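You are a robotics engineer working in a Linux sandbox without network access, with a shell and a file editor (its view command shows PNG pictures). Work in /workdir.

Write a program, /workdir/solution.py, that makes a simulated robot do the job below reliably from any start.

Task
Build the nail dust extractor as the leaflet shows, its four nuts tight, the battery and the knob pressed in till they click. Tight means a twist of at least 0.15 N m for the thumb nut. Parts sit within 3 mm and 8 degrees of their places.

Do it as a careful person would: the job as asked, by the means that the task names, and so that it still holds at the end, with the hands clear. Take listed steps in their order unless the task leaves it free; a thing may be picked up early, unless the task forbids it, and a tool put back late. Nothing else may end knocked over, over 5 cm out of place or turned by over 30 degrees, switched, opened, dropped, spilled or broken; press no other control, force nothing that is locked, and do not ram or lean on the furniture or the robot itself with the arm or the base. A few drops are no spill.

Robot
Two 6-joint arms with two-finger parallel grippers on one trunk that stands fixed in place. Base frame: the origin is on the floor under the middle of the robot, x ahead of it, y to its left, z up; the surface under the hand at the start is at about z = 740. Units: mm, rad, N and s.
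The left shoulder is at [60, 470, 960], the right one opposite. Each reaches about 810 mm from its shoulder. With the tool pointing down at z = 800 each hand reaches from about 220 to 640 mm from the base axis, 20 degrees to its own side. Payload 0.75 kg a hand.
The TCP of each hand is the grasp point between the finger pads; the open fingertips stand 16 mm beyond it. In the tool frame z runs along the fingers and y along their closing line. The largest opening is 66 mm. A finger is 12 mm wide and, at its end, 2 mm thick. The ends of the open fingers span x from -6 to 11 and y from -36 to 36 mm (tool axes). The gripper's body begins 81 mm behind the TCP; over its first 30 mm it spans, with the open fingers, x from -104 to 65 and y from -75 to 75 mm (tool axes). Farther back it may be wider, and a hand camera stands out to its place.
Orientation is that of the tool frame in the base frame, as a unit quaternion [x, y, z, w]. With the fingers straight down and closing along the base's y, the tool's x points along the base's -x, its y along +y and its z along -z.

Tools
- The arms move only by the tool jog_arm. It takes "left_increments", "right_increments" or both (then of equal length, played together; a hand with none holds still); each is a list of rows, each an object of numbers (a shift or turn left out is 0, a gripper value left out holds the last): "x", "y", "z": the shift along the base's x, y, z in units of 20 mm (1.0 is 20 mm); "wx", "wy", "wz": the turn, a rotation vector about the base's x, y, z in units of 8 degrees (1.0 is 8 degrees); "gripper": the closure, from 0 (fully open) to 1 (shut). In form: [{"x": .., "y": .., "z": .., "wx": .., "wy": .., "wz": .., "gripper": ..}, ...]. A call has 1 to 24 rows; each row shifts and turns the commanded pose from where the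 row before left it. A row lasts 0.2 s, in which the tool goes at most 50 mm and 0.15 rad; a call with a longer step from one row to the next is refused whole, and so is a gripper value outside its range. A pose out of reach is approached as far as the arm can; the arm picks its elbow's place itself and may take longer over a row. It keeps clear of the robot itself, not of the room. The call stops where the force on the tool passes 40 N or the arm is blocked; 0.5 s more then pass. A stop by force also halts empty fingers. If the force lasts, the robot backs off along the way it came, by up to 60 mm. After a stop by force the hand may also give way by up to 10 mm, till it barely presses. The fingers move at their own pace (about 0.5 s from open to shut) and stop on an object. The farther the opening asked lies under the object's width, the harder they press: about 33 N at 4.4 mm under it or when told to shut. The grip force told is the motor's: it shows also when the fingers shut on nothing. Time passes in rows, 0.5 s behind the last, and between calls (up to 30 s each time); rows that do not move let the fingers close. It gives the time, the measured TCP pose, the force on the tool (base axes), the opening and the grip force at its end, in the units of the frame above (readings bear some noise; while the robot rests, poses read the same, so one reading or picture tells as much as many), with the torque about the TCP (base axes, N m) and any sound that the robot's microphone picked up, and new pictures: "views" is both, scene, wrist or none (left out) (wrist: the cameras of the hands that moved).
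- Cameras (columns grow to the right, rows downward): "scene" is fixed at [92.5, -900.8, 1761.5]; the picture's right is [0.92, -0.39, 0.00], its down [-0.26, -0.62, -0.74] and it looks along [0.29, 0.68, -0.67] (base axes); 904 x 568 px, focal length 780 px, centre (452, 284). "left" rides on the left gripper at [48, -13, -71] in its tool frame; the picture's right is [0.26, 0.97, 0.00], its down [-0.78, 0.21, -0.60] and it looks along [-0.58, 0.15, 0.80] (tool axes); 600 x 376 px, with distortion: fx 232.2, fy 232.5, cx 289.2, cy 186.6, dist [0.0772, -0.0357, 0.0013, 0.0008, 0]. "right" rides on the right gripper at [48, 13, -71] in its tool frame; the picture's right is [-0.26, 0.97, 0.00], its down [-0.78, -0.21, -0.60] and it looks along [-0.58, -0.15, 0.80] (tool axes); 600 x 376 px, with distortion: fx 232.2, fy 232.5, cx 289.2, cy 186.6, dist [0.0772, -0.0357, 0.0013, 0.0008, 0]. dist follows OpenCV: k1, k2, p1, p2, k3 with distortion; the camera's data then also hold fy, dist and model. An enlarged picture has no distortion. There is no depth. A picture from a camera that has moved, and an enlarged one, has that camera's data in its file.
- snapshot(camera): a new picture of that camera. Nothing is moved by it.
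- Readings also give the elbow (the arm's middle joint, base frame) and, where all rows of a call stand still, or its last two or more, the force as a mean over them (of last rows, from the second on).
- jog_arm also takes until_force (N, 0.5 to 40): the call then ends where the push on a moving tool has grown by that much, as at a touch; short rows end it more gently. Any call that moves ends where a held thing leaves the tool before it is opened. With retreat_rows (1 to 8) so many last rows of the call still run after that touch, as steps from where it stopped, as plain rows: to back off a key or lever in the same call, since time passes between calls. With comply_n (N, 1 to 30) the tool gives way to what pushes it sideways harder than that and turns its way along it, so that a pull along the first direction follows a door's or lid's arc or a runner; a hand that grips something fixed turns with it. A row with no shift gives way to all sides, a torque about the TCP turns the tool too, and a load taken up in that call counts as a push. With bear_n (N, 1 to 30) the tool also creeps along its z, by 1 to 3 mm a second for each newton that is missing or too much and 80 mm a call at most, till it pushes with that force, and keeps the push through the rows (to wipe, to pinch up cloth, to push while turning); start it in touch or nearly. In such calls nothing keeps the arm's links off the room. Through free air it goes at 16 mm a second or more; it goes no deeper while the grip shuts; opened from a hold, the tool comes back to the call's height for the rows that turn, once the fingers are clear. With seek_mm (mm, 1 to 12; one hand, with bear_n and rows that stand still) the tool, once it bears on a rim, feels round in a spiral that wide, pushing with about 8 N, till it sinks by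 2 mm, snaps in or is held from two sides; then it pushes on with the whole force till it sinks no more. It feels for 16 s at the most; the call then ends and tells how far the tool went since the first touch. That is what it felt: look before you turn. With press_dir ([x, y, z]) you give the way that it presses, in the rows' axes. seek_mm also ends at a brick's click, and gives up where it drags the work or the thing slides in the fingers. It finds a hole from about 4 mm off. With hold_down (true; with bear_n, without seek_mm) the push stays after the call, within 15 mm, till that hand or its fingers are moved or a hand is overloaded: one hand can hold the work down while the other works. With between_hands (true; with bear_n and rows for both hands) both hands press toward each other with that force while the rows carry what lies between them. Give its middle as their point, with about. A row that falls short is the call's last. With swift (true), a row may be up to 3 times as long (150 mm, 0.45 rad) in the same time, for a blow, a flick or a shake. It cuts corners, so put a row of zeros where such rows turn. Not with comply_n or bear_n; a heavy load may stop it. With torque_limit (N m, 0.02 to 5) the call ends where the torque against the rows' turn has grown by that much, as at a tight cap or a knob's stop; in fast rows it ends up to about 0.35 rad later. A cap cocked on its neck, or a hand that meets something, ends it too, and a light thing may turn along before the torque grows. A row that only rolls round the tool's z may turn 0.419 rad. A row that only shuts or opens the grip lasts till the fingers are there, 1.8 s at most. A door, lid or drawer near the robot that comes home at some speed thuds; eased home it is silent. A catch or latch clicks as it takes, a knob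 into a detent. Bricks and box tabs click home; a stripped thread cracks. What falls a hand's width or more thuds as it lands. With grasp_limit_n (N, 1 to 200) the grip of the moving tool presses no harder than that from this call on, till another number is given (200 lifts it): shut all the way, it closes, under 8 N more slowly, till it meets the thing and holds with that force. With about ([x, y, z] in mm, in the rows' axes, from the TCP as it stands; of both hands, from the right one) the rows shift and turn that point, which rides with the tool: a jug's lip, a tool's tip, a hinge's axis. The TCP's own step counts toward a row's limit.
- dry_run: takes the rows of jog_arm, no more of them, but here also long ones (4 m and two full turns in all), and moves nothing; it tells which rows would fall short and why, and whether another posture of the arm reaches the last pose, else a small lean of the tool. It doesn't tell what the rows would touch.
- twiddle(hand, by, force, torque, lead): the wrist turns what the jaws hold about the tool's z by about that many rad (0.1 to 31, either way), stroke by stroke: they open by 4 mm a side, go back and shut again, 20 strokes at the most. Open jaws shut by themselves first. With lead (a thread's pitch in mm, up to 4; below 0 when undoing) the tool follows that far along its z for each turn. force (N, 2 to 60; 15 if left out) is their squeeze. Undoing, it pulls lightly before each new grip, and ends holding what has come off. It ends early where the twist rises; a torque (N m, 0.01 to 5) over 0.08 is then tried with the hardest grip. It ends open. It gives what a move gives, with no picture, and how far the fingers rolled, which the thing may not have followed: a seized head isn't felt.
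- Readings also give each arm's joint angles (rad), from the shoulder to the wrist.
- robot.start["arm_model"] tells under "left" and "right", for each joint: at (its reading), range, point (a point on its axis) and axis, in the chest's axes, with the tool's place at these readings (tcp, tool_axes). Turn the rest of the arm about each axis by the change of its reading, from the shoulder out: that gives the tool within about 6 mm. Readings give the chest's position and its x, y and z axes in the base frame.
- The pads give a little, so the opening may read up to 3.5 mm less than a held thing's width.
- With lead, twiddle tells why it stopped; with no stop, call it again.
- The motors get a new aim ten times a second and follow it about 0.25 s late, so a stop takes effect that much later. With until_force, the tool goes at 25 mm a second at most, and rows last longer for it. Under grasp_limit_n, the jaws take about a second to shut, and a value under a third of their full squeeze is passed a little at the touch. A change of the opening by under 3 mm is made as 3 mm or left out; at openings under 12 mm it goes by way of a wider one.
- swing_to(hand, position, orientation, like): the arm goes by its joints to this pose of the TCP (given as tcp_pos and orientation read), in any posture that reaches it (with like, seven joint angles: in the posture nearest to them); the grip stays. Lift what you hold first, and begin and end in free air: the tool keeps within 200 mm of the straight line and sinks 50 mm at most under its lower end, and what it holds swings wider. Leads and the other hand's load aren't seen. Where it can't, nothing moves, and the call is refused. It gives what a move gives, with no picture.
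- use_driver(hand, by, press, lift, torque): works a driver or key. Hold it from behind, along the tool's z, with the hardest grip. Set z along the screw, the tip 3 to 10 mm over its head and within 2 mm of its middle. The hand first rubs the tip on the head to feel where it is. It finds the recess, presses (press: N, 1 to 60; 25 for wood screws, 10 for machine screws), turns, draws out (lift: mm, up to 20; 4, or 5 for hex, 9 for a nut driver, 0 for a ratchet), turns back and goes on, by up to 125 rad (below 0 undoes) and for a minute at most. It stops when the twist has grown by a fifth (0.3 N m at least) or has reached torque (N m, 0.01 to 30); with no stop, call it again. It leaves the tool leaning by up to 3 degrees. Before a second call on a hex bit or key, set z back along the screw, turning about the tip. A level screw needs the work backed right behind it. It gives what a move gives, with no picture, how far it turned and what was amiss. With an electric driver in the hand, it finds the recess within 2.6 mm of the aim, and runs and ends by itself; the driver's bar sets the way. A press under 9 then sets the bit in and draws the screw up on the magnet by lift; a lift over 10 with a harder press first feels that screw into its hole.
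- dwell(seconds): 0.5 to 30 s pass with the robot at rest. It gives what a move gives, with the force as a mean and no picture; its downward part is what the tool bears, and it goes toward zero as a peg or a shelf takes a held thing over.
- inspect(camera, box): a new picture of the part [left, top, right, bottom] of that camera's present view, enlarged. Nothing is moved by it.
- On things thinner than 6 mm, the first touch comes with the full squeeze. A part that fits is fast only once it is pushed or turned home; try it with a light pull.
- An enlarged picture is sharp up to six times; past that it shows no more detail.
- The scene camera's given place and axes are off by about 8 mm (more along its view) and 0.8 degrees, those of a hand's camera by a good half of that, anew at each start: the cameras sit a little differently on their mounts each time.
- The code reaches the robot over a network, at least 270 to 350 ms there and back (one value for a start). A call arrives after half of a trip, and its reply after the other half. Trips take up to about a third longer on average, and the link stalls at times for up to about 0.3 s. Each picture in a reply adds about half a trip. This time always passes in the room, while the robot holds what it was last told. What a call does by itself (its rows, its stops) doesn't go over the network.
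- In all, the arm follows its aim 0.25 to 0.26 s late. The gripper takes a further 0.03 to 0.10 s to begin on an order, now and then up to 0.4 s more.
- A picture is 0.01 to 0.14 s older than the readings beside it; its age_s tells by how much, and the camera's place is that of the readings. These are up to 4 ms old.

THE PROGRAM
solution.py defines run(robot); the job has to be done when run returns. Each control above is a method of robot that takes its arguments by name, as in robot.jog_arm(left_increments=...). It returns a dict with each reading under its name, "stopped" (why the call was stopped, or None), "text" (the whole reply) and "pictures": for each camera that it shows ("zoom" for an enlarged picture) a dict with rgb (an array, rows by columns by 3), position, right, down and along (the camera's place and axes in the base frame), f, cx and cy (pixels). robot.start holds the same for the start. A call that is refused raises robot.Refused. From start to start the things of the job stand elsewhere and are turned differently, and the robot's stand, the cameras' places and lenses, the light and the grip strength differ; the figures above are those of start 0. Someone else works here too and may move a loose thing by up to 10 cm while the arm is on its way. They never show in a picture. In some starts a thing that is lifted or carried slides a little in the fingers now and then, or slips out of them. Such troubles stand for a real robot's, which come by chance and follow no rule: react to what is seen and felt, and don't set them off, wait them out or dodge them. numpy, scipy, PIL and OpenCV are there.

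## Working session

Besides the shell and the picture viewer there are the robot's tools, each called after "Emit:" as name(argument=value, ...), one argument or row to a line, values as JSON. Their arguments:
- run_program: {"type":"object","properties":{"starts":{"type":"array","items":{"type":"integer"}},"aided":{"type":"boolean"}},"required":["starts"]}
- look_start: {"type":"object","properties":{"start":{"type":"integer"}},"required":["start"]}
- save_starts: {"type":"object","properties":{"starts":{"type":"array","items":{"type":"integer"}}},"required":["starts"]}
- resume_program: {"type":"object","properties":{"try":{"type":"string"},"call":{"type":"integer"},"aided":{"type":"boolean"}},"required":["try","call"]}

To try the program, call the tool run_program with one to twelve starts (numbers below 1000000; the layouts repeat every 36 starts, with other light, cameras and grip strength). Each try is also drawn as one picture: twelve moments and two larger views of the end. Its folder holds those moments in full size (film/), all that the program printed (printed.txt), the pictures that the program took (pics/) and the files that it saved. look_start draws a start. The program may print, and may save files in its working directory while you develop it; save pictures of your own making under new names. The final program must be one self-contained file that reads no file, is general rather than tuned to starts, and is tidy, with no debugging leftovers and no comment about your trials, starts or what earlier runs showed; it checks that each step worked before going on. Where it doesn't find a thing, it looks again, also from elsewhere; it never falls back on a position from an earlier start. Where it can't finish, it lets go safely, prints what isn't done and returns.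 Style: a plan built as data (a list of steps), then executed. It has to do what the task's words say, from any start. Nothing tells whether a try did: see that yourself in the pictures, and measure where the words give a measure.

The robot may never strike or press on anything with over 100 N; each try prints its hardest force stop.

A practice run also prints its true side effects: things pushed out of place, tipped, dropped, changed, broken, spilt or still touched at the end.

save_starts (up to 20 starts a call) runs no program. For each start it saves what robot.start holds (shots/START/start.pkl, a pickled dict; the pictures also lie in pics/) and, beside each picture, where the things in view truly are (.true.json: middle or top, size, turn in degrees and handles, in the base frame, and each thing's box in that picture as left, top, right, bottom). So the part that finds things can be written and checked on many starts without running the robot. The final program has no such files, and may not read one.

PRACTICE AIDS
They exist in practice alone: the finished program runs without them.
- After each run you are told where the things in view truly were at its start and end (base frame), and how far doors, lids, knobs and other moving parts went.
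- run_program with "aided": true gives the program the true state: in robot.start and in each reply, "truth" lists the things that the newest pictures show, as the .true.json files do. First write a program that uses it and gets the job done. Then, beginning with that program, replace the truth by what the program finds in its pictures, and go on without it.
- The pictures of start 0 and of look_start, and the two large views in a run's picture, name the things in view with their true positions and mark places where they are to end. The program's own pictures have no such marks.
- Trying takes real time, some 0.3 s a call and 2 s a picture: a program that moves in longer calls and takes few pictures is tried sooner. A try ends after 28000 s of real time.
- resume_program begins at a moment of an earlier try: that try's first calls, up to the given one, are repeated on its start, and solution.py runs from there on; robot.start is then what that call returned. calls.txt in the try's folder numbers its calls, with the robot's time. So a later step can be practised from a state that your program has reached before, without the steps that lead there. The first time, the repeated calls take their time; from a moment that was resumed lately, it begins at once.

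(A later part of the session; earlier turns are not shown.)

```bash
cd /workdir && cat src/i_planner.py
```

```text
# ---------------------------------------------------------------- grips

LEANS = np.radians(np.arange(-40, 51, 5))
TURN_STEP = 0.13


def pinch(turn, middle, tip):
    """The tool pose, turned so, in which the pads cross the upright through the origin at one height, with their tips at another."""
    return shifted(turn, middle * UP - carry(turn, FINGERTIP + UP * (middle - tip) / turn[2, 2]))


def upright_grip(kind, turn, gap=0.0):
    tip = kind.lowest + 5 * abs(turn[2, 0]) + gap / 2 * abs(turn[2, 1])
    return pinch(turn, max(tip + 1.5, (kind.lowest + kind.highest) / 2), tip)


def low_grip(height, depth, turn, gap=0.0):
    """The tips reach so deep below the middle of something this high, as far as the table lets them."""
    tip = max(height / 2 + depth * turn[2, 2], 1.2 + 5 * abs(turn[2, 0]) + gap / 2 * abs(turn[2, 1]))
    return pinch(turn, max(tip + 1, height / 2), tip)


def square_grips(kind, extent, sides, upright):
    """Grips that hold a part as it lies: tool pose, width held, room needed between the fingers, and cost."""
    for (yaw, width, length), lean in itertools.product(sides, LEANS):
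        turn = hand_pose((0, 0, 0), yaw, lean)
        for grip, cost in [(upright_grip(kind, turn), 0)] if upright else [(low_grip(extent[2], 3.5, turn), 0),
                                                                           (low_grip(extent[2], 1, turn), 0.6)]:
            for offset in (0, 22, -22, 44, -44):
                if not offset or abs(offset) < length / 2 - 17:
                    yield shifted(grip, carry(flat((0, 0, 0), yaw), [offset, 0, 0])), width, width, cost + abs(offset) / 45


def skew_grips(kind, extent, sides):
    """Grips that meet a block askew. They reach farther, but are good only for bringing it nearer."""
    for (yaw, width, length), lean, skew, roll in itertools.product(sides, LEANS[::2], np.arange(-3, 4) * 0.17, np.arange(-3, 4) * 0.12):
        span = (width / np.cos(skew) + (14 + 18 * abs(np.tan(lean))) * abs(np.tan(skew))) / np.cos(roll)
        grip = low_grip(extent[2], 5, hand_pose((0, 0, 0), yaw + skew, lean) @ pose(axes=spin([roll, 0, 0])), span + 7)
        if (skew or roll) and span < 59 and carry(grip, FINGERTIP)[2] + width / 2 * abs(grip[2, 1]) < extent[2] - 4:
            for offset in (0, 20 - length / 2, length / 2 - 20):
                yield (shifted(grip, carry(flat((0, 0, 0), yaw), [offset, 0, 0])), width, span,
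                       1 + 3 * abs(skew) + 5 * abs(roll) + abs(offset) / 60)


@functools.lru_cache(64)
def grips_for(kind, extent, upright, skew):
    if kind.handle and upright:
        sides = [(yaw, kind.width, 0) for yaw in np.arange(24) * np.pi / 12]
    elif upright:
        sides = [(yaw, kind.width, min(extent[0], 83 if kind is FRAME else 200)) for yaw in (0, np.pi)]
    else:
        sides = [(i * np.pi / 2, extent[1 - i % 2], extent[i % 2]) for i in range(4)
                 if extent[1 - i % 2] < 50 and (kind.turns or i % 2 == 0)]
    rows = list(square_grips(kind, extent, sides, upright))
    if skew and kind.turns and max(extent[1:]) < 50:
        rows += skew_grips(kind, extent, sides)
    return [np.array(column) for column in zip(*rows)] or [np.zeros((0, 4, 4)), *np.zeros((3, 0))]


class Grips:
    """The tool poses in a part's frame by which it can be taken as it lies."""

    def __init__(self, kind, place, skew=False):
        axis = np.abs(place[2, :3]).argmax()
        up, along = np.eye(3)[axis] * np.sign(place[2, axis]), np.eye(3)[2 if axis == 0 else 0]
        if not kind.turns and not is_level(place):
            up, along = place[2, :3], unit(UP - place[2, 2] * place[2, :3])
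        axes = np.column_stack([along, np.cross(up, along), up])
        extent = tuple(round(kind.extent(direction), 1) for direction in axes.T)
        poses, self.widths, self.spans, self.costs = grips_for(kind, extent, bool(up[2] > 0.99), skew)
        self.poses = pose(kind.middle - up * extent[2] / 2, axes) @ poses

    def only(self, chosen):
        grips = copy.copy(self)
        grips.__dict__ = {name: values[chosen] for name, values in vars(self).items()}
        return grips


def stances_near(kind, place):
    """The stances that one carry can give a part that lies so, and that don't take it farther from upright.

    Each comes with the poses, in the part's frame there, from which it falls into that stance when it is let go.
    """
    tilt = tilt_of(place)
    for stance in kind.stances:
        if tilt - 2.2 < tilt_of(stance) < min(tilt + 0.7, 2.2):
            releases = [np.eye(4)] if abs(tilt_of(stance) - tilt) < 0.38 else [inverse(stance) @ raised(stance, 2)]
            if kind.leanings and is_upright(stance) and not is_upright(place):
                releases = [raised(kind.leanings[0], 1.5)]
                releases += [releases[0] @ pose(2 * kind.middle, spin([np.pi, 0, 0]))] * kind.reversible
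            yield stance, releases


def strain(arm, tools, rise):
    """How awkward each of these tool poses is for an arm; infinite where it plainly can't take them.

    The arm is least exact when it is stretched out, and when the hand is in line with the forearm.
    """
    fingers = tools[..., :3, 2]
    wrists = tools[..., :3, 3] - arm.chain.LINKS[5, 2] * fingers - arm.chain.shoulder
    stretch, out = np.linalg.norm(wrists, axis=-1), np.linalg.norm(wrists[..., :2], axis=-1)
    outwards = (tools[..., :2, :3] * (wrists[..., :2] / out[..., None])[..., None]).sum(-2)
    slope = np.arctan2(wrists[..., 2], out) - np.arccos(np.minimum(stretch / 606, 1))
    bend = np.arccos(np.clip(outwards[..., 2] * np.cos(slope) + fingers[..., 2] * np.sin(slope), -1, 1))
    lean = np.arccos(np.clip(-fingers[..., 2], -1, 1))
    cost = 2.5 * lean ** 2 + 0.8 * lean + 0.25 * (1 + outwards[..., 0])
    for excess in (lean - 0.7) / 0.12, (stretch - 560) / 45, (stretch - 585) / 10, (0.62 - bend) / 0.18:
        cost += np.maximum(excess, 0) ** 2
    stretch = np.maximum(stretch, np.linalg.norm(wrists + rise * UP, axis=-1))
    clear = tools[..., 2, :] @ [-104, 0, -81, 1] > TABLE + 12
    return np.where(clear & (stretch < 600) & (lean < 0.92) & (bend > 0.2) & (np.abs(tools[..., 2, 1]) < 0.4), cost, np.inf)


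def cheapest(costs):
    """The indices of the finite costs, the lowest first."""
    return zip(*np.unravel_index(np.argsort(costs, axis=None)[:np.isfinite(costs).sum()], costs.shape))


class Carry:
    """One way to take a part somewhere. If that isn't its last carry, stop is the pose that it comes to rest in."""

    def __init__(self, thing, arm, grips, index, opening, goal, cost):
        self.thing, self.arm, self.opening, self.goal, self.cost = thing, arm, opening, goal, cost
        self.grip, self.width, self.span = grips.poses[index], grips.widths[index], grips.spans[index]
        self.stop = None


class Planner:
    """Chooses arms, grips, and places to put a part down on its way."""
    REGRIP = 1.5

    def __init__(self, bench, shunned=(), graze=0.0):
        """shunned: tool poses at which a grip has failed. graze: how much nearer than usual the hand may come to things."""
        self.bench, self.shunned, self.graze = bench, shunned, graze
        self.known = {}

    def crowding(self, arm, tool, gap, rise, but):
        """The cost of how little room the hand has as it comes down to a pose from so far above; infinite if too little."""
        key = (arm.side, gap, rise, (tool.round(2) + 0.0).tobytes())
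            reached = all(arm.posture(raised(tool, height)) is not None for height in (0, rise, -12))
            self.known[key] = self.tightness(tool, gap, but) if reached else np.inf

    def tightness(self, tool, gap, but):
        skin, least = hand_skin(gap), 7
        points, need = carry(tool, skin), np.clip(0.07 * (16 - skin[:, 2]) - 3, -3, 8)
        if (points[:, 2] - TABLE < need + 8 * (skin[:, 2] < -20)).any():
            return np.inf
        for height in (0, 8, 20, 40):
            room = self.bench.room(points + height * UP, but, 12, -100)
            if (room + self.graze < np.maximum(need + 2, 1.0)).any():
                return np.inf
            least = min(least, room.min()) if height else least
        return (7 - least) / 4

    def opening(self, arm, tool, span, thing):
        """The cost of how little room the fingers have to come down on a part, and how far to open them."""
        wide, narrow = min(span + 13, 66), min(span + 7, 66)
        cost = self.crowding(arm, tool, wide, 40, [thing])
        return (cost, wide) if cost < 0.3 else min((cost, wide), (0.3 + self.crowding(arm, tool, narrow, 40, [thing]), narrow))

    def take_costs(self, grips, place):
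        """For each arm, the cost of taking a part that lies so by each grip."""
        tools = place @ grips.poses
        costs = np.array([0.6 * strain(arm, tools, 40) + 0.1 * (arm in self.bench.away) for arm in self.bench.arms]) + grips.costs
        for tool in self.shunned:
            costs += 1.5 * (np.linalg.norm(tools[:, :3, 3] - tool[:3, 3], axis=1) < 30) * (tools[:, :3, 1] @ tool[:3, 1]) ** 4
        return costs

    def lying(self, thing):
        """A part's pose, but no lower than what it lies on."""
        foot = thing.middle[2] - thing.kind.extent(thing.pose[2, :3]) / 2
        return raised(thing.pose, np.clip(self.bench.support(thing.middle, 0) - foot, 0, 4) * is_level(thing.pose))

    def takes(self, thing, grips, count):
        """The cost for each arm of so many of the easiest grips; the others cost infinitely much."""
        place = self.lying(thing)
        costs = self.take_costs(grips, place)
        kept = np.full(costs.shape, np.inf)
        for a, grip in cheapest(costs):
            kept[a, grip] = costs[a, grip] + self.opening(self.bench.arms[a], place @ grips.poses[grip], grips.spans[grip], thing)[0]
            if np.isfinite(kept).sum() == count:
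                break
        return kept

    def direct(self, thing, place, grips, goals, rise, play):
        """The easiest carry from a place to one of the goals, where the fingers open by play; None if there is none."""
        puts, best = np.array(goals)[:, None] @ grips.poses, None
        costs = self.take_costs(grips, place)[:, None] + [strain(arm, puts, rise) for arm in self.bench.arms]
        for a, goal, grip in cheapest(costs):
            arm, cost, limit = self.bench.arms[a], costs[a, goal, grip], best.cost - 0.2 if best else np.inf
            if cost > limit:
                break
            crowding, opening = self.opening(arm, place @ grips.poses[grip], grips.spans[grip], thing)
            if cost + crowding < limit:
                cost += crowding + self.crowding(arm, puts[goal, grip], grips.spans[grip] + play, rise, [thing])
                best = Carry(thing, arm, grips, grip, opening, goals[goal], cost) if cost < limit else best
        return best

    def resting_places(self, thing, stance):
        """For each free spot, the poses in which a part can lie there in this stance."""
        bench, half = self.bench, np.abs(stance[:3, :3]) @ thing.kind.size / 2
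        floor = grid([*bench.middle[:2], TABLE], 320, 480, 4)
        free = [(bench.room(floor + level * UP, [thing], 8) > 5.5) & (floor[:, 0] > bench.middle[0] - 180) for level in (6, 14, 22, 30)]
        outline = np.array(list(itertools.product(*(np.linspace(-h, h, int(h / 3) + 2) for h in np.maximum(half[:2], 14)), [0])))
        turns = np.array([flat((0, 0, 0), yaw) for yaw in np.arange(24) * np.pi / 12])
        outlines = outline @ turns[:, :3, :3].transpose(0, 2, 1) - floor[0]
        for spot in grid([*bench.middle[:2], 0], 175, 350, 25):
            spot[2] = bench.support(spot, 2 * half[:2].min())
            level, cells = int(spot[2] - TABLE) // 8, np.rint((outlines + spot) / 4).astype(int) @ [1, 161, 0]
            clear = (free[level][cells] & free[level + 1][cells]).all(1)
            if clear.any():
                yield pose(spot) @ turns[clear] @ stance

    def stops(self, thing, grips, takes, goals, rise, play):
        """Places to put a part down, each with a lower bound of its route's cost and the pose to let go in."""
        arms, kind = self.bench.arms, thing.kind
        for stance, releases in stances_near(kind, thing.pose):
            onward, any_yaw = Grips(kind, stance), not kind.turns and is_upright(stance)
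            puts = np.array(goals[:1] if any_yaw else goals)[:, None] @ onward.poses
            costs, ends = np.array([strain(arm, puts, rise) for arm in arms]), np.full((2, len(onward.poses)), np.inf)
            totals = ((a, grip, costs[a, goal, grip] + onward.costs[grip]
                       + self.crowding(arms[a], puts[goal, grip], onward.spans[grip] + play, rise, [thing]))
                      for a, goal, grip in cheapest(costs))
            for a, grip, total in itertools.islice((row for row in totals if row[2] < np.inf), 100):
                ends[a, grip] = min(ends[a, grip], total)
            tools, ends = onward.poses[np.isfinite(ends).any(0)], ends[:, np.isfinite(ends).any(0)]
            for places in self.resting_places(thing, stance) if ends.size else ():
                second = (np.array([0.6 * strain(arm, places[:, None] @ tools, 40) for arm in arms]) + ends[:, None]).min((0, 2))
                for release in releases:
                    first = np.array([strain(arm, (places @ release)[:, None] @ grips.poses, 40) for arm in arms]) + takes[:, None]
                    costs = self.REGRIP + 0.6 * first.min((0, 2)) + (second.min() if any_yaw else second)
                    yield from ((costs[i], places[i], places[i] @ release) for i in np.argsort(costs)[:2])

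    def route(self, thing, goals, rise, play):
        """The first carry of the easiest way to one of the goals, with at most one stop; None if there is none."""
        start = self.lying(thing)
        best = self.direct(thing, start, Grips(thing.kind, start), goals, rise, play)
        if best and best.cost < self.REGRIP + 0.8:
            return best
        grips = Grips(thing.kind, start, skew=True)
        takes = self.takes(thing, grips, 240)
        grips, takes = grips.only(np.isfinite(takes).any(0)), takes[:, np.isfinite(takes).any(0)]
        stops = sorted(self.stops(thing, grips, takes, goals, rise, play), key=lambda stop: stop[0]) if takes.size else []
        for bound, place, release in stops[:120]:
            if bound + 0.2 > (best.cost if best else 50):
                break
            first = self.direct(thing, start, grips, [release], 40, 6)
            second = first and self.direct(thing, place, Grips(thing.kind, place), goals, rise, play)
            if second and (not best or self.REGRIP + 0.6 * first.cost + second.cost < best.cost):
                best, first.stop, first.cost = first, place, self.REGRIP + 0.6 * first.cost + second.cost
        return best

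    def aside(self, thing, shun=(), distance=0):
        """The first carry to some place that the hands get at easily, at a distance from some spots; None if there is none."""
        def effort(places):
            return min(self.take_costs(Grips(thing.kind, place), place).min() for place in places[::6]) + abs(
                places[0, 1, 3] - self.bench.middle[1]) / 500
        spots = [places for places in self.resting_places(thing, np.eye(4))
                 if all(np.linalg.norm(places[0, :2, 3] - spot[:2]) > distance + thing.kind.radius for spot in shun)]
        goals = [place for places in sorted(spots, key=effort)[:24:4] for place in places[::2]]
        how = self.route(thing, goals, 40, 6) if goals else None
        if how and how.stop is None:
            how.stop = how.goal
        return how

    def next_carry(self, things, goals, rise, play):
        """What to do first to get one of these like parts to one of the goals; None if there is nothing.

        A part that lies on the housing comes first, and then the easiest.
        """
        def cost_of(thing):
            how = self.direct(thing, self.lying(thing), Grips(thing.kind, thing.pose), goals, rise, play)
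            return thing.middle[2] < TABLE + 40, how.cost if how else np.inf
        for thing in sorted(things, key=cost_of):
            how = self.route(thing, goals, rise, play)
            if not how and not (is_upright(thing.pose) and self.takes(thing, Grips(thing.kind, thing.pose), 5).min() < 0.8):
                how = self.aside(thing)
            if how:
                return how
        return None

    def stroke(self, nut):
        """The arm that best turns a nut, and its grips on the nut along one clockwise stroke."""
        def suits(tool):
            return arm.easy_posture(tool) is not None and strain(arm, tool, 12) + self.crowding(arm, tool, 36, 12, [nut]) < 5

        options, centre = [], pose(nut.pose[:3, 3])
        for arm, lean in itertools.product(self.bench.arms, LEANS[LEANS >= 0]):
            grips = [raised(upright_grip(NUT, hand_pose((0, 0, 0), heading(nut.middle - arm.chain.shoulder), lean)), 1.5)]
            while len(grips) < 24 and suits(centre @ grips[0]) and suits(centre @ grips[-1]):
                grips = [flat((0, 0, 0), TURN_STEP) @ grips[0], *grips, flat((0, 0, 0), -TURN_STEP) @ grips[-1]]
            options.append((len(grips) * TURN_STEP - 2.5 * lean, arm, grips[1:-1]))
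        _, arm, grips = max(options, key=lambda option: option[0])
        if len(grips) < 5:
            raise Trouble("no hand can turn the nut")
        return arm, grips

    def fingertips_at(self, point, yaws, gap, travel, but):
        """The arm that best brings its fingertips to a point and moves them on from there, and its pose."""
        tools = np.array([hand_pose((0, 0, 0), yaw, lean) for yaw, lean in itertools.product(yaws, LEANS)])
        tools = np.array([shifted(tool, point - carry(tool, FINGERTIP + [4 * np.sign(round(-tool[2, 0], 1)), 0, 0])) for tool in tools])
        costs = np.array([strain(arm, tools, 30) + strain(arm, pose(travel) @ tools, 30) for arm in self.bench.arms])
        for a, i in cheapest(costs):
            arm = self.bench.arms[a]
            if max(self.crowding(arm, shifted(tools[i], way), gap, 30, but) for way in (0 * UP, travel * UP)) < np.inf:
                return arm, tools[i]
        raise Trouble("no fingertips get to %.0f, %.0f" % tuple(point[:2]))

    def wall_grip(self, shift):
        """The arm and the pose that best draw the housing along by a wall, in line with its middle, and that wall's thickness."""
        housing = self.bench.housing
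        along = unit(shift) @ housing[:3, :3]
        axis = np.abs(along).argmax()
        wall, thickness = (105, 54) if axis == 0 and along[0] > 0 else (80 * np.sign(along[axis]), 3.7)
        point = HOUSING_MIDDLE + along * (wall - HOUSING_MIDDLE[axis]) / along[axis]
        point[1 - axis], point[2] = np.clip(point[1 - axis], -32, 32), WALL_TOP - 10
        yaws = yaw_of(housing) + np.pi / 2 * np.array([1 - axis, 3 - axis])
        return *self.fingertips_at(carry(housing, point), yaws, thickness + 12, shift, []), thickness


def imagined(bench, shift, things):
    """A bench to think things through on, with the housing shifted and only these parts."""
    bench = copy.copy(bench)
    bench.props, bench.things = dict(bench.props), [copy.copy(thing) for thing in things]
    bench.move_housing(shifted(bench.housing, shift))
    return bench


def hindrance(bench, thing, shift=0 * UP, kinds=()):
    """How hard a part would be to take with the housing shifted, and with only these kinds of other parts around."""
    others = [other for other in bench.things if other is not thing and other.kind in kinds and not other.seated]
    bench = imagined(bench, shift, [thing, *others])
    return min(9, Planner(bench).takes(bench.things[0], Grips(thing.kind, thing.pose, skew=True), 12).min())


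def blockers(bench, step):
    """The loose parts without which a step's part would have a way, and the spots that they must keep clear of."""
    def carry_without(others):
        return step.next_carry(Planner(imagined(bench, 0 * UP, [thing for thing in bench.things if thing not in others])))

    def distance(thing):
        return min(np.linalg.norm(thing.middle - spot) for spot in spots) - thing.kind.radius

    others = [thing for thing in bench.things if not thing.seated and thing is not bench.loose(step.kind)[0]]
    free = carry_without(others)
    if not free:
        return [], []
    spots = [free.thing.middle] + ([] if free.stop is None else [free.stop[:3, 3]])
    others = sorted((thing for thing in others if distance(thing) < 150), key=distance, reverse=True)
    for thing in list(others):
        how = carry_without([other for other in others if other is not thing])
        if how and how.cost < free.cost + 1.5:
            others.remove(thing)
    return others[::-1], spots


def dead_ends(bench, steps, shift, in_the_way):
    """For how many of these steps' large parts there would be no way to the seat, with the housing shifted."""
    bench, count = imagined(bench, shift, [thing for thing in bench.things if thing not in in_the_way or thing.kind.turns]), 0
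    for step in steps:
        things, how = bench.loose(step.kind), None
        if things and step.kind.turns:
            for _ in range(3):
                how = step.next_carry(Planner(bench))
                if not how or how.stop is None:
                    break
                how.thing.pose = how.stop
            count += not how or how.stop is not None or how.cost > 8
        for thing in [how.thing] if how else things[:1]:
            thing.pose, thing.seated = bench.housing @ step.seat, True
    return count


def housing_shift(bench, steps):
    """The move towards the robot that best frees the parts behind the housing and brings these steps' seats within reach.

    It comes with the parts that are in its way.
    """
    def gap(thing, shift):
        skin = carry(inverse(bench.housing) @ pose(-shift) @ thing.pose, thing.kind.skin)
        return np.abs(skin - HOUSING_MIDDLE)[:, :2].max(1).min() - 108

    def option(shift):
        housing = shifted(bench.housing, shift)
        in_the_way = [thing for thing in near if gap(thing, shift) < min(35, gap(thing, 0 * UP) - 8)]
        efforts = [step.effort(bench, housing) for step in steps]
        efforts += [hindrance(bench, thing, shift, kinds[kinds.index(thing.kind):]) for thing in near
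                    if thing.middle[0] > bench.middle[0] and thing.kind in kinds]
        cost = shift.any() + np.linalg.norm(shift) / 60 + sum(0.5 + (thing.kind.radius / 35) ** 3 for thing in in_the_way)
        return cost + np.maximum(np.subtract(efforts, 2), 0).sum(), shift, in_the_way

    def has_room(shift):
        foot = carry(bench.housing, grid(HOUSING_MIDDLE + 3 * UP, 108, 108, 6)) + shift
        return foot[:, 0].mean() > bench.middle[0] - 102 and bench.room(foot, ["housing", *bench.things], 8, 0).min() > 5

    kinds = [step.kind for step in steps]
    near = [thing for thing in bench.things if not thing.seated and gap(thing, 0 * UP) < 140]
    options, best = [option(0 * UP)], (np.inf,)
    if options[0][0] < 1.4 and not dead_ends(bench, steps, *options[0][1:]):
        return options[0][1:]
    for length in range(25, 101, 15):
        options += sorted(map(option, filter(has_room, length * compass(30)[13:18])), key=lambda option: option[0])[:1]
    for _, shift, in_the_way in sorted(options, key=lambda option: option[0]):
        best = min(best, (dead_ends(bench, steps, shift, in_the_way), shift, in_the_way), key=lambda option: option[0])
        if not best[0]:
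            break
    return best[1:]
```

```bash
cd /workdir && cat src/j_worker.py src/k_builder.py
```

```text
# ---------------------------------------------------------------- handling

def hover(kind, place, tool):
    """How far a hand has to be raised from its grip on a part for the fingertips to be well over it."""
    return max(40, carry(place, kind.corners)[:, 2].max() - carry(tool, FINGERTIP)[2] + 30)


class Worker:
    """Takes parts up and puts them down."""

    def __init__(self, robot):
        self.bench = Bench(robot)
        self.finder = Finder(self.bench)
        self.shunned, self.lost, self.held = [], {}, None

    @property
    def planner(self):
        return Planner(self.bench, self.shunned)

    def lose(self, thing, why=""):
        """Notes that it is no longer known where a part is."""
        self.bench.things.remove(thing)
        self.lost[thing.kind] = thing
        for arm in self.bench.arms:
            arm.load = None if arm.load is thing else arm.load
        return Trouble("the %s %s" % (thing.kind.name, why))

    def find_again(self, kind):
        """Looks for a lost part under the place where it last was, then around that, and then everywhere."""
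        bench, thing = self.bench, self.lost.pop(kind, None)
        if thing and self.finder.missing(kind):
            spot = bench.landing(thing)
            self.finder.follow_up(spot, kind)
            self.finder.search([kind], spot, 150, 110)
        for _ in range(2):
            if not bench.loose(kind):
                self.finder.search([kind], bench.middle, 700, 110)

    def among_parts(self, view, but=None):
        """The view with the fitted parts and the hand's load known to stand in its way, but for one part."""
        things = [thing for thing in self.bench.things if thing.seated and thing is not but]
        view = view.behind((solid, thing.pose) for thing in things for solid in thing.kind.shape.solids)
        return view.behind((solid, view.tool @ view.grip) for solid in view.load.kind.shape.solids) if view.load not in (None, but) else view

    def close_view(self, arm, thing, place, margin):
        kind = thing.kind
        view = arm.zoom(carry(place, kind.middle + (kind.corners - kind.middle) * (1 + margin / kind.radius)), 2)
        return self.among_parts(view, thing).behind((solid, self.bench.housing) for solid in HOUSING.solids)

    def sighted(self, arm, thing, place):
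        """A part's pose as it shows from here; None if it doesn't show at this place."""
        view = self.close_view(arm, thing, place, 8)
        view.tinted = thing.kind not in (SPACER, KNOB)
        fit = refit([view], thing.kind, place, spread([1, 1, 2], 1), Fit.WIDE)
        miss = twist_between(place, fit.pose, carry(place, thing.kind.middle))
        near = np.hypot(*miss[:2]) < 3 and abs(miss[2]) < (6.5 if thing.kind is BATTERY else 3)
        return fit.pose if fit.quality > 0.5 and near and np.linalg.norm(miss[3:5]) < 0.12 else None

    def is_there(self, thing):
        """Looks at a part from where it shows best."""
        arm, tool = self.bench.vantage(carry(thing.pose, 2.3 * thing.kind.middle), 150 + 1.5 * thing.kind.radius, but=[thing])
        self.bench.travel(arm, tool)
        return self.sighted(arm, thing, thing.pose) is not None

    def review(self, spot):
        """Looks whether the loose parts around a spot still lie where they did, and finds those that don't."""
        for thing in list(self.bench.things):
            if not thing.seated and np.linalg.norm(thing.middle - spot) < thing.kind.radius + 130:
                with contextlib.suppress(Trouble):
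                    if not self.is_there(thing):
                        self.lose(thing)
                        self.find_again(thing.kind)

    def check_place(self, arm, thing):
        """Makes sure from above that a part still lies where it did, and tells its place more exactly."""
        view = self.close_view(arm, thing, thing.pose, 10)
        tilt = 0.3 if thing.kind.radius < 15 else 1
        doubt = spread([2, 2, 0.8], [tilt, tilt, 2])
        fit = refit([view], thing.kind, thing.pose, doubt, Fit.WIDE)
        if fit.quality < 0.65:
            fit = max((refit([view], thing.kind, shifted(thing.pose, 3 * shift), doubt, Fit.WIDE) for shift in [UP, -UP, *compass(6)]),
                      key=lambda fit: fit.support)
        if fit.quality < 0.5:
            raise self.lose(thing, "isn't where it was")
        thing.pose = fit.pose

    def check_hold(self, arm):
        """Makes sure by the fingers' gap that a part is still in the hand."""
        arm.load.pose = arm.tool @ arm.grip
        if arm.gap < arm.width - 5:
            raise self.lose(arm.load, "has left the hand")

    def check_load(self, arm):
        """Finds out how a part sits in the hand, as it may have slid or swung between the fingers; tells how clearly."""
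        self.check_hold(arm)
        kind = arm.load.kind
        view = self.close_view(arm, arm.load, arm.load.pose, 10)
        view.tinted = kind is not SPACER
        guess, doubt = view.tool @ arm.grip, spread([1.2, 1.2, 0.7], 1.5)
        fit = refit([view], kind, guess, doubt)
        slips = [nudged(guess, np.r_[-drop * UP, swing * view.tool[:3, 1]], carry(view.tool, FINGERTIP - 4 * UP))
                 for drop, swing in itertools.product((0, 3, 6), (0, -0.15, 0.15))]
        slid = max((refit([view], kind, slip, doubt * 3, Fit.WIDE) for slip in slips), key=lambda fit: fit.support)
        fit = slid if slid.support > 1.15 * fit.support else fit
        if fit.quality < 0.42:
            raise Trouble("the %s doesn't sit right in the hand" % kind.name)
        arm.grip, arm.load.pose = inverse(view.tool) @ fit.pose, fit.pose
        return fit.quality

    def take(self, how):
        arm, thing = how.arm, how.thing
        tool = thing.pose @ how.grip
        self.shunned.append(tool)
        arm.open_to(how.opening)
        self.bench.travel(arm, raised(tool, hover(thing.kind, thing.pose, tool)))
        self.check_place(arm, thing)
        tool = thing.pose @ how.grip
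        arm.descend(tool, 1.0)
        arm.open_to(0, grasp_limit_n=thing.kind.squeeze)
        if not how.width - 5 < arm.gap < how.span + 2.5:
            raise self.lose(thing, "isn't between the fingers")
        arm.load, arm.width, self.held = thing, how.width, (thing.pose, tool)
        arm.grip = shifted(inverse(how.grip), (inverse(arm.tool) @ tool)[:3, 3] * [1, 0, 1])
        arm.rise(40)
        self.check_hold(arm)

    def let_go(self, arm, rise, play=6):
        arm.relieve()
        arm.load.pose = arm.tool @ arm.grip
        arm.open_to(max(arm.width, arm.gap) + play)
        arm.load = None
        arm.rise(rise)

    def set_down(self, arm, place, tool):
        """Puts what a hand holds down by touch, about at this place and with the hand turned so."""
        skin = arm.load.kind.skin
        tool = raised(tool, carry(place, skin)[:, 2].min() - carry(tool @ arm.grip, skin)[:, 2].min())
        self.bench.travel(arm, raised(tool, 40))
        self.check_hold(arm)
        arm.descend(raised(tool, 12), 3)
        arm.sink(tool[2, 3] - 6, 2.5, 3)
        arm.sink(tool[2, 3] + 3, 2.5, 8)
        self.let_go(arm, hover(arm.load.kind, tool @ arm.grip, tool))

    def relay(self, how):
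        """Puts a part down on its way, and sees how it has come to lie."""
        thing = how.thing
        self.set_down(how.arm, how.goal, how.goal @ how.grip)
        self.lose(thing)
        self.find_again(thing.kind)

    def clear_hands(self):
        """Gets the hands into free air, and puts back what they hold."""
        for arm in self.bench.arms:
            if arm.load:
                with contextlib.suppress(Trouble):
                    self.check_hold(arm)
            if arm not in self.bench.away:
                if not arm.load and arm.reading("grasp_force") > 2:
                    arm.open_to(arm.gap + 10)
                arm.rise(40)
            if arm.load:
                thing = arm.load
                self.set_down(arm, *self.held)
                self.lose(thing)

    def housing_from(self, arm):
        """The housing's pose as it shows from here, unless the hand's load hides too much of it."""
        fit = Fit([self.among_parts(arm.look())], HOUSING, self.bench.housing, spread([1.5, 1.5, 0.5], [0.1, 0.1, 0.4]), Fit.FINE)
        if fit.count < 80:
            return self.bench.housing
        if fit.quality < 0.35:
            raise Trouble("the housing isn't where it was")
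        return fit.pose

    def locate_housing(self):
        """Looks where the housing now stands."""
        bench, eyes = self.bench, []
        for _ in range(3):
            arm, tool = bench.vantage(carry(bench.housing, HOUSING_MIDDLE + 95 * UP), 250, eyes)
            bench.travel(arm, tool)
            view, doubt = arm.look(), spread([4, 4, 0.7], [0.15, 0.15, 2])
            fit = Fit([self.among_parts(view)], HOUSING, bench.housing, doubt)
            if fit.quality < 0.6:
                yaws = yaw_of(bench.housing) + np.radians(np.arange(-42, 43, 3))
                guesses = search([view], HOUSING, grid(bench.housing[:3, 3], 120, 120, 6), yaws, 6)
                fit = max([fit] + [Fit([view], HOUSING, guess, doubt) for _, guess in guesses], key=lambda fit: fit.support)
            if fit.quality > 0.42:
                if np.abs(carry(fit.pose, HOUSING_CORNERS) - carry(bench.housing, HOUSING_CORNERS))[:, :2].max() > 0.8:
                    bench.move_housing(fit.pose)
                return
            eyes.append(view.eye)
        raise Trouble("the housing isn't to be seen")

    def set_aside(self, thing, spots, distance):
        """Puts a part down at a distance from some spots; tells whether there was a way to."""
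        how = self.planner.aside(thing, spots, distance)
        if how:
            self.take(how)
            self.relay(how)
        return how is not None

    def shift_housing(self, steps):
        """Draws the open housing nearer, if these steps need that."""
        bench = self.bench
        shift, others = housing_shift(bench, steps)
        if not shift.any():
            return
        for thing in others:
            if not self.set_aside(thing, [carry(bench.housing, HOUSING_MIDDLE) + shift], 190):
                raise Trouble("the %s can't be got out of the housing's way" % thing.kind.name)
        arm, tool, thickness = self.planner.wall_grip(shift)
        arm.open_to(thickness + 12)
        bench.travel(arm, raised(tool, 30))
        arm.descend(tool, 1.5)
        arm.open_to(0, grasp_limit_n=30)
        if abs(arm.gap - thickness + 0.5) > 2.7:
            raise Trouble("the housing's wall isn't between the fingers")
        arm.drag(shift)
        bench.move_housing(shifted(bench.housing, shift))
        arm.open_to(thickness + 12)
        arm.rise(30)
        self.locate_housing()


# ---------------------------------------------------------------- the job

class Step:
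    """One line of the plan: which kind of part goes where in the housing's frame, and what is then done to it.

    mouth: the height at which the part meets its guides. low: the height at which it is let go, if not in its seat.
    rests: the height to which it slides from there. play: by how much the fingers open to let it go.
    """

    def __init__(self, kind, place, yaw=0.0, mouth=POST_TOP, low=None, rests=None, play=6, then=None):
        self.kind, self.seat, self.mouth, self.play, self.then = kind, flat(place, yaw), mouth, play, then
        self.low = low or place[2]
        self.rests = rests or self.low
        self.rise = max(mouth + 22, POST_TOP + 15) - self.low

    def at(self, height):
        return raised(self.seat, height - self.seat[2, 3])

    def next_carry(self, planner):
        bench = planner.bench
        return planner.next_carry(bench.loose(self.kind), self.kind.alike(bench.housing @ self.at(self.low)), self.rise, self.play)

    def effort(self, bench, housing):
        """How awkward the seat is for the hands with the housing standing so."""
        grips = Grips(self.kind, np.eye(4))
        puts = np.array(self.kind.alike(housing @ self.at(self.low)))[:2, None] @ grips.poses
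        return min(9, *((strain(arm, puts, self.rise) + grips.costs).min() for arm in bench.arms))

    def __str__(self):
        return "the %s at %.0f, %.0f" % (self.kind.name, *self.seat[:2, 3])


PLAN = [
    *[Step(DAMPER, (x, y, FLOOR), low=79, rests=FLOOR) for x, y in POSTS],
    Step(FAN, (0, 0, 18.5)),
    *[Step(SPACER, (x, y, 43.5), low=79, rests=43.5) for x, y in POSTS],
    Step(FRAME, (0, 0, 53.5)),
    *[Step(CASSETTE, (0, y, 55.5), mouth=65.5) for y in (26.7, -26.7)],
    Step(GRILLE, (0, 0, 76.5)),
    *[Step(NUT, (x, y, 78.4), low=83.4, then="tighten") for x, y in POSTS],
    Step(KNOB, (-42, -108, 48), mouth=56, low=50, then="press"),
    Step(BATTERY, (59.5, -108, 21.5), mouth=DECK, low=37.5, rests=34.5, play=4, then="press"),
    Step(REST, (105, 0, WALL_TOP), yaw=np.pi / 2, mouth=87),
]
PITCH = 0.8
FIRM_TWIST = 0.22  # N m: what the task asks for, and the wrist's own friction on top


class Builder(Worker):
    """Does the steps of the plan."""
    TRIES = 9
    delivered = None  # the last step whose part has been over its seat

    def persist(self, name, action, recovery):
        """Tries an action several times, with a recovery after each failure."""
        for attempt in range(self.TRIES):
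            try:
                if attempt:
                    recovery()
                return action()
            except Exception as trouble:
                print("%s: %s" % (name, trouble))
        raise Trouble("%s failed %d times" % (name, self.TRIES))

    def prepare(self):
        self.persist("the calibration", lambda: calibrate(self.bench), self.clear_hands)
        self.persist("the survey", self.finder.survey, self.clear_hands)

    def do(self, step):
        self.persist(step, lambda: self.complete(step), lambda: self.recover(step))

    def complete(self, step):
        thing = self.part_at(step) or self.fit(step)
        if step.then and not thing.fast:
            getattr(self, step.then)(step, thing)
            self.locate_housing()

    def recover(self, step):
        """Frees the hands, and finds out where the housing stands and whether the step's part is in its seat."""
        self.clear_hands()
        self.locate_housing()
        thing = self.part_at(step)
        if thing and not self.is_there(thing):
            self.lose(thing)
        elif not thing and self.delivered is step and self.finder.missing(step.kind):
            for height in {step.rests, step.seat[2, 3]}:
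                thing = Thing(step.kind, self.bench.housing @ step.at(height))
                if self.is_there(thing):
                    thing.seated = True
                    return self.bench.things.append(thing)
        if len(self.shunned) > 2:
            self.review(self.shunned[-1][:3, 3])

    def part_at(self, step):
        """The part that is in a step's seat, if any."""
        seat = (self.bench.housing @ step.seat)[:2, 3]
        return next((thing for thing in self.bench.things
                     if thing.kind is step.kind and thing.seated and np.linalg.norm(thing.pose[:2, 3] - seat) < 10), None)

    def make_room(self, step):
        """Moves what keeps a part from its seat: other parts, or else the housing while that is open."""
        others, spots = blockers(self.bench, step)
        moved = [self.set_aside(other, spots, 150) for other in others]
        if not any(moved) and self.bench.loose(GRILLE):
            self.shift_housing(PLAN[PLAN.index(step):])

    def fetch(self, step):
        """Gets a part into a hand that can take it to its seat."""
        self.find_again(step.kind)
        if step is PLAN[0] or step.kind is GRILLE:
            self.shift_housing(PLAN[PLAN.index(step):])
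        for _ in range(5):
            if not self.bench.loose(step.kind):
                raise Trouble("no such part is to be seen")
            how = step.next_carry(self.planner)
            if not how:
                self.make_room(step)
                how = step.next_carry(self.planner) or step.next_carry(Planner(self.bench, self.shunned, graze=2.5))
            if not how:
                raise self.lose(self.bench.loose(step.kind)[0], "can't be got to its place")
            self.take(how)
            if how.stop is None:
                return how
            self.relay(how)
        raise Trouble("it doesn't get within reach")

    def fit(self, step):
        if step.kind.radius > 60:
            self.locate_housing()
        how = self.fetch(step)
        arm, thing, goal = how.arm, how.thing, inverse(self.bench.housing) @ how.goal
        self.check_load(arm)
        for miss in [np.zeros(3), np.zeros(3), *compass(4)]:
            self.bench.travel(arm, raised(self.bench.housing @ goal @ inverse(arm.grip), step.rise))
            clearness = self.check_load(arm)
            place, self.delivered = self.housing_from(arm) @ goal, step
            if self.insert(arm, shifted(place, miss), step.mouth - step.low, clearness):
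                break
            arm.rise(step.rise)
        else:
            raise Trouble("it doesn't go in")
        self.let_go(arm, step.rise, step.play)
        thing.pose = raised(place, step.rests - step.low)
        if self.sighted(arm, thing, thing.pose) is None and not self.is_there(thing):
            raise self.lose(thing, "doesn't show in its seat")
        thing.pose, thing.seated, self.shunned = self.bench.housing @ raised(goal, step.rests - step.low), True, []
        return thing

    def insert(self, arm, place, depth, clearness):
        """Lowers a part into its guides, which begin so far above the place; tells whether it got there."""
        tool = place @ inverse(arm.grip)
        level, leeway = tool[2, 3], np.clip(depth / 2, 2.5, 4.5)
        arm.descend(raised(tool, depth + 2.5), 0.6)
        if np.hypot(*arm.error[:2]) > 1.3:
            return False
        for radius in (2, 3.5, 5, None):
            if arm.sink(level + max(0, depth - 6), 2.5, 6):
                arm.sink(level - 2, 4, 6)
            if arm.tool[2, 3] < level + leeway or not radius:
                break
            arm.wiggle(radius)
        if arm.tool[2, 3] > level + leeway or self.check_load(arm) < 0.72 * clearness:
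            return False
        tilt = tilt_of(arm.load.pose)
        return tilt < 0.15 and arm.load.pose[2, 3] + tilt * arm.load.kind.radius < place[2, 3] + leeway + 1.5

    def tighten(self, step, nut):
        """Runs a nut down stroke by stroke, till it has stood up to a firm twist from two grips running."""
        arm, grips = self.planner.stroke(nut)
        place, looked, firm = nut.pose, -np.inf, 0
        arm.open_to(36)
        self.bench.travel(arm, raised(pose(nut.pose[:3, 3]) @ grips[0], 12))
        while firm < 2:
            carefully = nut.turned > 30
            if carefully or nut.turned > looked + 6:
                place, looked = self.sighted(arm, nut, pose(place[:3, 3])), nut.turned
                if place is None:
                    raise Trouble("it doesn't show on its post")
            if nut.turned > 70:
                raise Trouble("it doesn't get tight")
            tools = [pose(place[:3, 3] - i * TURN_STEP * PITCH / (2 * np.pi) * UP) @ grip for i, grip in enumerate(grips)]
            done, tight = self.turn(arm, tools, 4 * (nut.turned < 4), 2 - firm if carefully else 0)
            place = raised(place, tools[done][2, 3] - tools[0][2, 3])
            nut.pose = raised(nut.pose, place[2, 3] - nut.pose[2, 3])
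            nut.turned, firm = nut.turned + done * TURN_STEP, (firm + 1) * tight
        nut.fast = True
        arm.rise(30)

    def turn(self, arm, tools, lower, proofs):
        """One stroke through these poses, aimed so much lower to bear on the nut.

        It ends at so many firm twists, if any are asked for. Tells how far it got, and whether it ended so.
        """
        arm.dip(tools[0])
        arm.open_to(0, grasp_limit_n=40 if proofs else NUT.squeeze)
        if abs(arm.gap - 21) > 2.5:
            raise Trouble("it isn't between the fingers")
        done, twists, tight = 0, [], False
        while done < len(tools) - 1 and not tight:
            piece = tools[done + 1:done + 3 if proofs else None]
            arm.follow([raised(tool, -lower) for tool in piece])
            done += len(piece)
            twists.append(arm.twist)
            tight = 0 < proofs <= sum(twist > FIRM_TWIST for twist in twists) + (twists[-1] > 1.5 * FIRM_TWIST)
        arm.open_to(36)
        arm.play([arm.reachable(tool) + arm.HOVER for tool in tools[done::-1]])
        return done, tight

    def press(self, step, thing):
        """Presses on a part's middle with the shut fingertips, harder and harder till it clicks."""
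        top, stroke = carry(thing.pose, 2 * thing.kind.middle), (self.bench.housing @ step.seat)[2, 3] - thing.pose[2, 3]
        outwards = [heading(top - arm.chain.shoulder) for arm in self.bench.arms]
        arm, tool = self.planner.fingertips_at(top, outwards, 0, stroke * UP, [thing])
        arm.open_to(0, grasp_limit_n=10)
        self.bench.travel(arm, raised(tool, 30))
        arm.descend(raised(tool, 8))
        arm.clicked, force = False, 6
        arm.sink(tool[2, 3] + stroke - 3, 1.5, 3)
        while not arm.clicked and force < 36:
            level = arm.tool[2, 3]
            arm.bear(force)
            force += 2.5 * (level - arm.tool[2, 3] < 0.7)
        thing.pose, thing.fast = raised(thing.pose, np.clip(arm.tool[2, 3] - tool[2, 3], stroke, 0)), arm.clicked
        arm.bear(0)
        arm.rise(30)
        if not thing.fast:
            raise Trouble("it doesn't click")

    def finish(self):
        """Leaves the hands empty and clear of the work."""
        for _ in range(2):
            with contextlib.suppress(Trouble):
                self.clear_hands()
                for arm in self.bench.arms:
                    self.bench.park(arm)
                return
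        for arm in self.bench.arms:
            with contextlib.suppress(Trouble):
                if arm.load:
                    arm.sink(TABLE, 4, 3)
                    self.let_go(arm, 60)


def run(robot):
    builder, steps = Builder(robot), list(PLAN)
    try:
        builder.prepare()
        while steps:
            builder.do(steps[0])
            steps.pop(0)
    except Trouble as trouble:
        print("Stopped, as %s. Not done:" % trouble, "; ".join(map(str, steps)))
    builder.finish()
```

```bash
cd /workdir && cat dev/off.py dev/t3.py; sed -n 1,14p runs/037_start129/log.txt | cut -c1-200; cat src/f_bench.py
```

```text
import os; os.chdir('/workdir/out')
exec(open('/workdir/dev/ld.py').read())
exec(open('/workdir/dev/harness.py').read())
class _R: start=None
PX=Proxy(_R())
def ck(run,tag): return restore(PX,f'/workdir/runs/{run}/ck_{tag}.pkl')
import json
def pic(path):
    d=json.load(open(path+'.json')); d['rgb']=cv2.imread(path+'.png')[...,::-1].copy(); return d
def views_of(run,w,lo,hi,zoom=False):
    out=[]
    calls={int(l.split()[0]):l.split()[3] for l in open(f'/workdir/runs/{run}/calls.txt')}
    for f in sorted(glob.glob(f'/workdir/runs/{run}/pics/*.json'),key=lambda f:int(f.split('/')[-1].split('_')[0])):
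        n,side=f.split('/')[-1][:-5].split('_')[:2]; n=int(n)
        if lo<=n<=hi and side!='scene' and ('zoom' in f)==zoom:
            d=pic(f[:-5]); arm=min(w.bench.arms,key=lambda a:(a.side not in f,a.chain.solve(camera_pose(d)@inverse(a.nominal_mount)) is None,np.linalg.norm(a.chain.wrist(camera_pose(d)@inverse(a.nominal_mount)))))
            v=arm.view_of(d); v.n=n; out.append(v)
    return out
exec(open('/workdir/dev/off.py').read())
import time
def lean_of(T): return np.degrees(np.arccos(-T[2,2].clip(-1,1)))
def show(tag,how,t): print('  ',tag,how and (how.arm.side,round(how.cost,1),'lean %.0f->%.0f'%(lean_of(how.thing.pose@how.grip),lean_of(how.goal@how.grip)),how.stop is None or (how.stop[:3,3].round(),round(tilt_of(how.stop),2))),'%.1fs'%(time.time()-t))
for run,i in (('035_start36',12),):
    w=ck(run,'%02d'%i); b=w.bench; step=PLAN[i]
    t=time.time(); print(housing_shift(b,PLAN[i:]),time.time()-t)
    for k in range(3):
        t=time.time(); how=step.next_carry(Planner(b)); show('now',how,t)
        if how: break
        t=time.time(); others,spots=blockers(b,step); print([(o.kind.name,o.middle) for o in others],spots,time.time()-t)
        for o in others:
            t=time.time(); how=Planner(b).aside(o,spots,150); show('aside '+o.kind.name,how,t)
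            if how: o.pose=how.stop
   anchor 0 left [ 0. -0.  0.]
   anchored False [-0.1  0.   0. ]
   anchor 1 right [0. 0. 0.]
   anchored False [-0.2  0.   0.2]
   anchor 42 right [1.6 1.8 6.6]
   anchored False [1.4 1.7 6.4]
   anchor 187 left [3.2 1.8 6.1]
   anchored False [2. 1. 5.]
 EX 195 [ 386.7 -239.4  752. ] ['wrist rest'] ('wrist rest', array([ 385.7, -234.4,  747. ]), 'tilt 0')
 EX 199 [ 595.5 -304.8  752. ] ['cassette'] ('cassette', array([ 598.6, -314.4,  745.7]), 'tilt 7')
 EX 203 [ 471.3 -354.6  752. ] ['cassette'] ('cassette', array([ 480.2, -365. ,  740.2]), 'tilt 0')
 EX 208 [544.7 579.8 752. ] ['fan', 'battery'] ('fan', array([547. , 577.5, 748.8]), 'tilt 0')
 EX 213 [ 524.1 -197.6  752. ] ['battery'] ('battery', array([ 520.8, -187.9,  747.5]), 'tilt 0')
 EX 217 [596.9 -78.4 754. ] ['grille'] ('grille', array([591.9, -80.4, 756.6]), 'tilt 0')


# ---------------------------------------------------------------- the bench

class Bench:
    """Knows where things are, and moves the hands between them."""

    def __init__(self, robot):
        self.arms = [Arm(robot, "left"), Arm(robot, "right")]
        self.calibration = Calibration(self.arms)
        self.props = {"robot": (ROBOT_DECK, pose())}
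        self.middle, self.things, self.away = None, [], []
        self.chance = np.random.default_rng(0)

    @property
    def housing(self):
        return self.props["housing"][1]

    def lay_out(self, housing):
        """The housing stands in the middle of the work space."""
        self.middle = np.r_[carry(housing, HOUSING_MIDDLE)[:2], TABLE]
        self.props.update(housing=(HOUSING, housing), walls=(WALLS, pose(self.middle)), leaflet=(LEAFLET_ZONE, pose(self.middle)))

    def move_housing(self, place):
        """Notes that the housing, with all that is fitted to it, now stands here."""
        place = flat([*place[:2, 3], self.housing[2, 3]], yaw_of(place))
        for thing in self.things:
            if thing.seated:
                thing.pose = place @ inverse(self.housing) @ thing.pose
        self.props["housing"] = HOUSING, place

    def loose(self, kind):
        return [thing for thing in self.things if thing.kind is kind and not thing.seated]

    def solids(self, but=()):
        """The placed solids of all but these things and props."""
        bodies = {**self.props, **{thing: (thing.kind.shape, thing.pose) for thing in self.things}}
        return [(solid, place) for body, (shape, place) in bodies.items() if body not in but for solid in shape.solids]

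    def room(self, points, but=(), enough=25.0, ground=TABLE):
        """How far each point is from the table and from all that stands on it, up to what is enough."""
        room = np.minimum(points[:, 2] - ground, enough)
        low, high = points.min(0) - enough, points.max(0) + enough
        for solid, place in self.solids(but):
            corners = carry(place, solid.corners)
            if (corners.min(0) < high).all() and (corners.max(0) > low).all():
                room = np.minimum(room, solid.distance(carry(inverse(place), points)))
        return room

    def support(self, spot, span):
        """The height at which a thing this wide lies with its middle over a spot."""
        for mat in set(MATS) & set(self.props):
            x, y, _ = carry(inverse(self.props[mat][1]), spot)
            if mat == "right mat" and span > 140 and -5 < x < 115 and abs(y - 59) < 22:
                return TABLE + 16
            if abs(x) < 120 and abs(y) < 130:
                return TABLE + 8
        return TABLE

    def landing(self, thing):
        """A spot a little over the foot of a part that has fallen straight down."""
        points = carry(thing.pose, thing.kind.skin)
        fall = next(fall for fall in itertools.count(0, 3) if self.room(points - fall * UP, [thing]).min() < 3)
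        return np.r_[thing.middle[:2], points[:, 2].min() - fall + 7]

    def in_sight(self, eye, points, but=()):
        shown = np.ones(len(points), bool)
        for solid, place in self.solids(but):
            back = inverse(place)
            shown &= ~solid.hides(carry(back, points), carry(back, eye), 0)
        return shown

    def detours(self, arm, goal):
        """Postures to pass on the way to a pose: none, then ever higher and nearer ones, then some to the side."""
        yield []
        for aside, (level, reach) in itertools.product((0, 60, -60, 130, -130), (
                (860, 590), (900, 590), (950, 590), (900, 480), (980, 450), (1000, 370))):
            yield [arm.posture(arm.lifted(shifted(tool, [0, aside, 0]), level, reach)) for tool in (arm.target, goal)]

    def way(self, arm, goal):
        """Postures that lead to a pose through free air, the lowest such way; None if there is none."""
        skin, but = arm.skin(), [arm.load]
        ends = np.array([self.room(carry(tool, skin), but).min() for tool in (arm.target, goal)])
        for margin, over in itertools.product((22, 10), self.detours(arm, goal)):
            corners = [arm.aim, *over, arm.posture(goal)]
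            if any(q is None for q in corners):
                continue
            postures = []
            for a, b in zip(corners, corners[1:]):
                steps = np.abs(b - a) / [0.06, 0.06, 0.11, 0.12, 0.12, 0.13] * (1.5 if arm.load else 1)
                shares = np.linspace(0, 1, int(np.ceil(steps.max() * 1.3)) + 1)[1:]
                postures += [a + (b - a) * (share - np.sin(2 * np.pi * share) / 15) for share in shares]
            tools = [arm.chain.forward(q + arm.offsets) for q in postures]
            gone = np.array([[np.linalg.norm(tool[:3, 3] - end[:3, 3]) for end in (arm.target, goal)] for tool in tools])
            if all(self.room(carry(tool, skin), but).min() > min(margin, (ends - 3 + far * 0.2).min()) for tool, far in zip(tools, gone)):
                return postures
        return None

    def travel(self, arm, goal):
        """Takes a hand to a pose, with the other one out of the way."""
        for other in self.arms:
            if other is not arm:
                self.park(other)
        if arm in self.away:
            self.away.remove(arm)
        self.go(arm, goal)

    def go(self, arm, goal):
        postures = self.way(arm, goal)
        if postures is None:
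            raise Trouble("there is no free way for the %s hand" % arm.side)
        arm.trim = np.zeros(6)
        arm.play(postures or [arm.aim])
        arm.adrift |= np.linalg.norm(arm.error[:3]) > 5
        if arm.adrift and arm.aim[2] > arm.EASY_ELBOW:
            arm.anchor()

    def park(self, arm):
        if arm not in self.away:
            self.go(arm, hand_pose(arm.chain.shoulder * [0, 0.9, 0] + [320, 0, 1020]))
            self.away.append(arm)

    def aimed(self, arm, target, distance, yaw, lean, roll=0.0, aside=0.0):
        """The tool pose that shows a target in the part of the picture that the fingers leave free, so far aside."""
        tool = hand_pose((0, 0, 0), heading(target - arm.chain.shoulder) + yaw, lean) @ pose(axes=spin([roll, 0, 0]))
        sight = unit([1.1 * np.tan(aside), -0.41 - 0.15 * abs(aside), 1])
        return shifted(tool, target - carry(tool @ arm.nominal_mount, distance * sight))

    def is_free(self, arm, tool):
        return self.room(carry(tool, arm.skin()), [arm.load]).min() > 22

    def vantage(self, target, distance, unlike=(), arms=None, but=()):
        """An arm and a pose for it that show the target well, from another side than these eyes."""
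        options = []
        for arm, yaw, lean, roll in itertools.product(arms or self.arms, np.arange(-3, 4) * 0.5, np.arange(-4, 6) * 0.15,
                                                      np.arange(-2, 3) * 0.3):
            tool = self.aimed(arm, target, distance, yaw, lean, roll, roll)
            q, eye = arm.easy_posture(tool), arm.camera(tool)[:3, 3]
            if q is not None:
                sight = unit(eye - target)
                apart = min([np.arccos(np.clip(sight @ unit(other - target), -1, 1)) for other in unlike], default=1)
                cost = (np.abs(q - arm.aim).max() + 1.5 * (arm in self.away) + 4 * abs(np.arccos(sight[2]) - 0.35)
                        + 15 * max(0, 0.55 - apart) + 3 * abs(roll))
                options.append((cost, arm, tool, eye))
        for _, arm, tool, eye in sorted(options, key=lambda option: option[0]):
            if (self.in_sight(eye, target + 8 * compass(4), [*MATS, *but]).all() and self.is_free(arm, tool)
                    and self.way(arm, tool) is not None):
                return arm, tool
        raise Trouble("no hand can look at %.0f, %.0f" % tuple(target[:2]))
```

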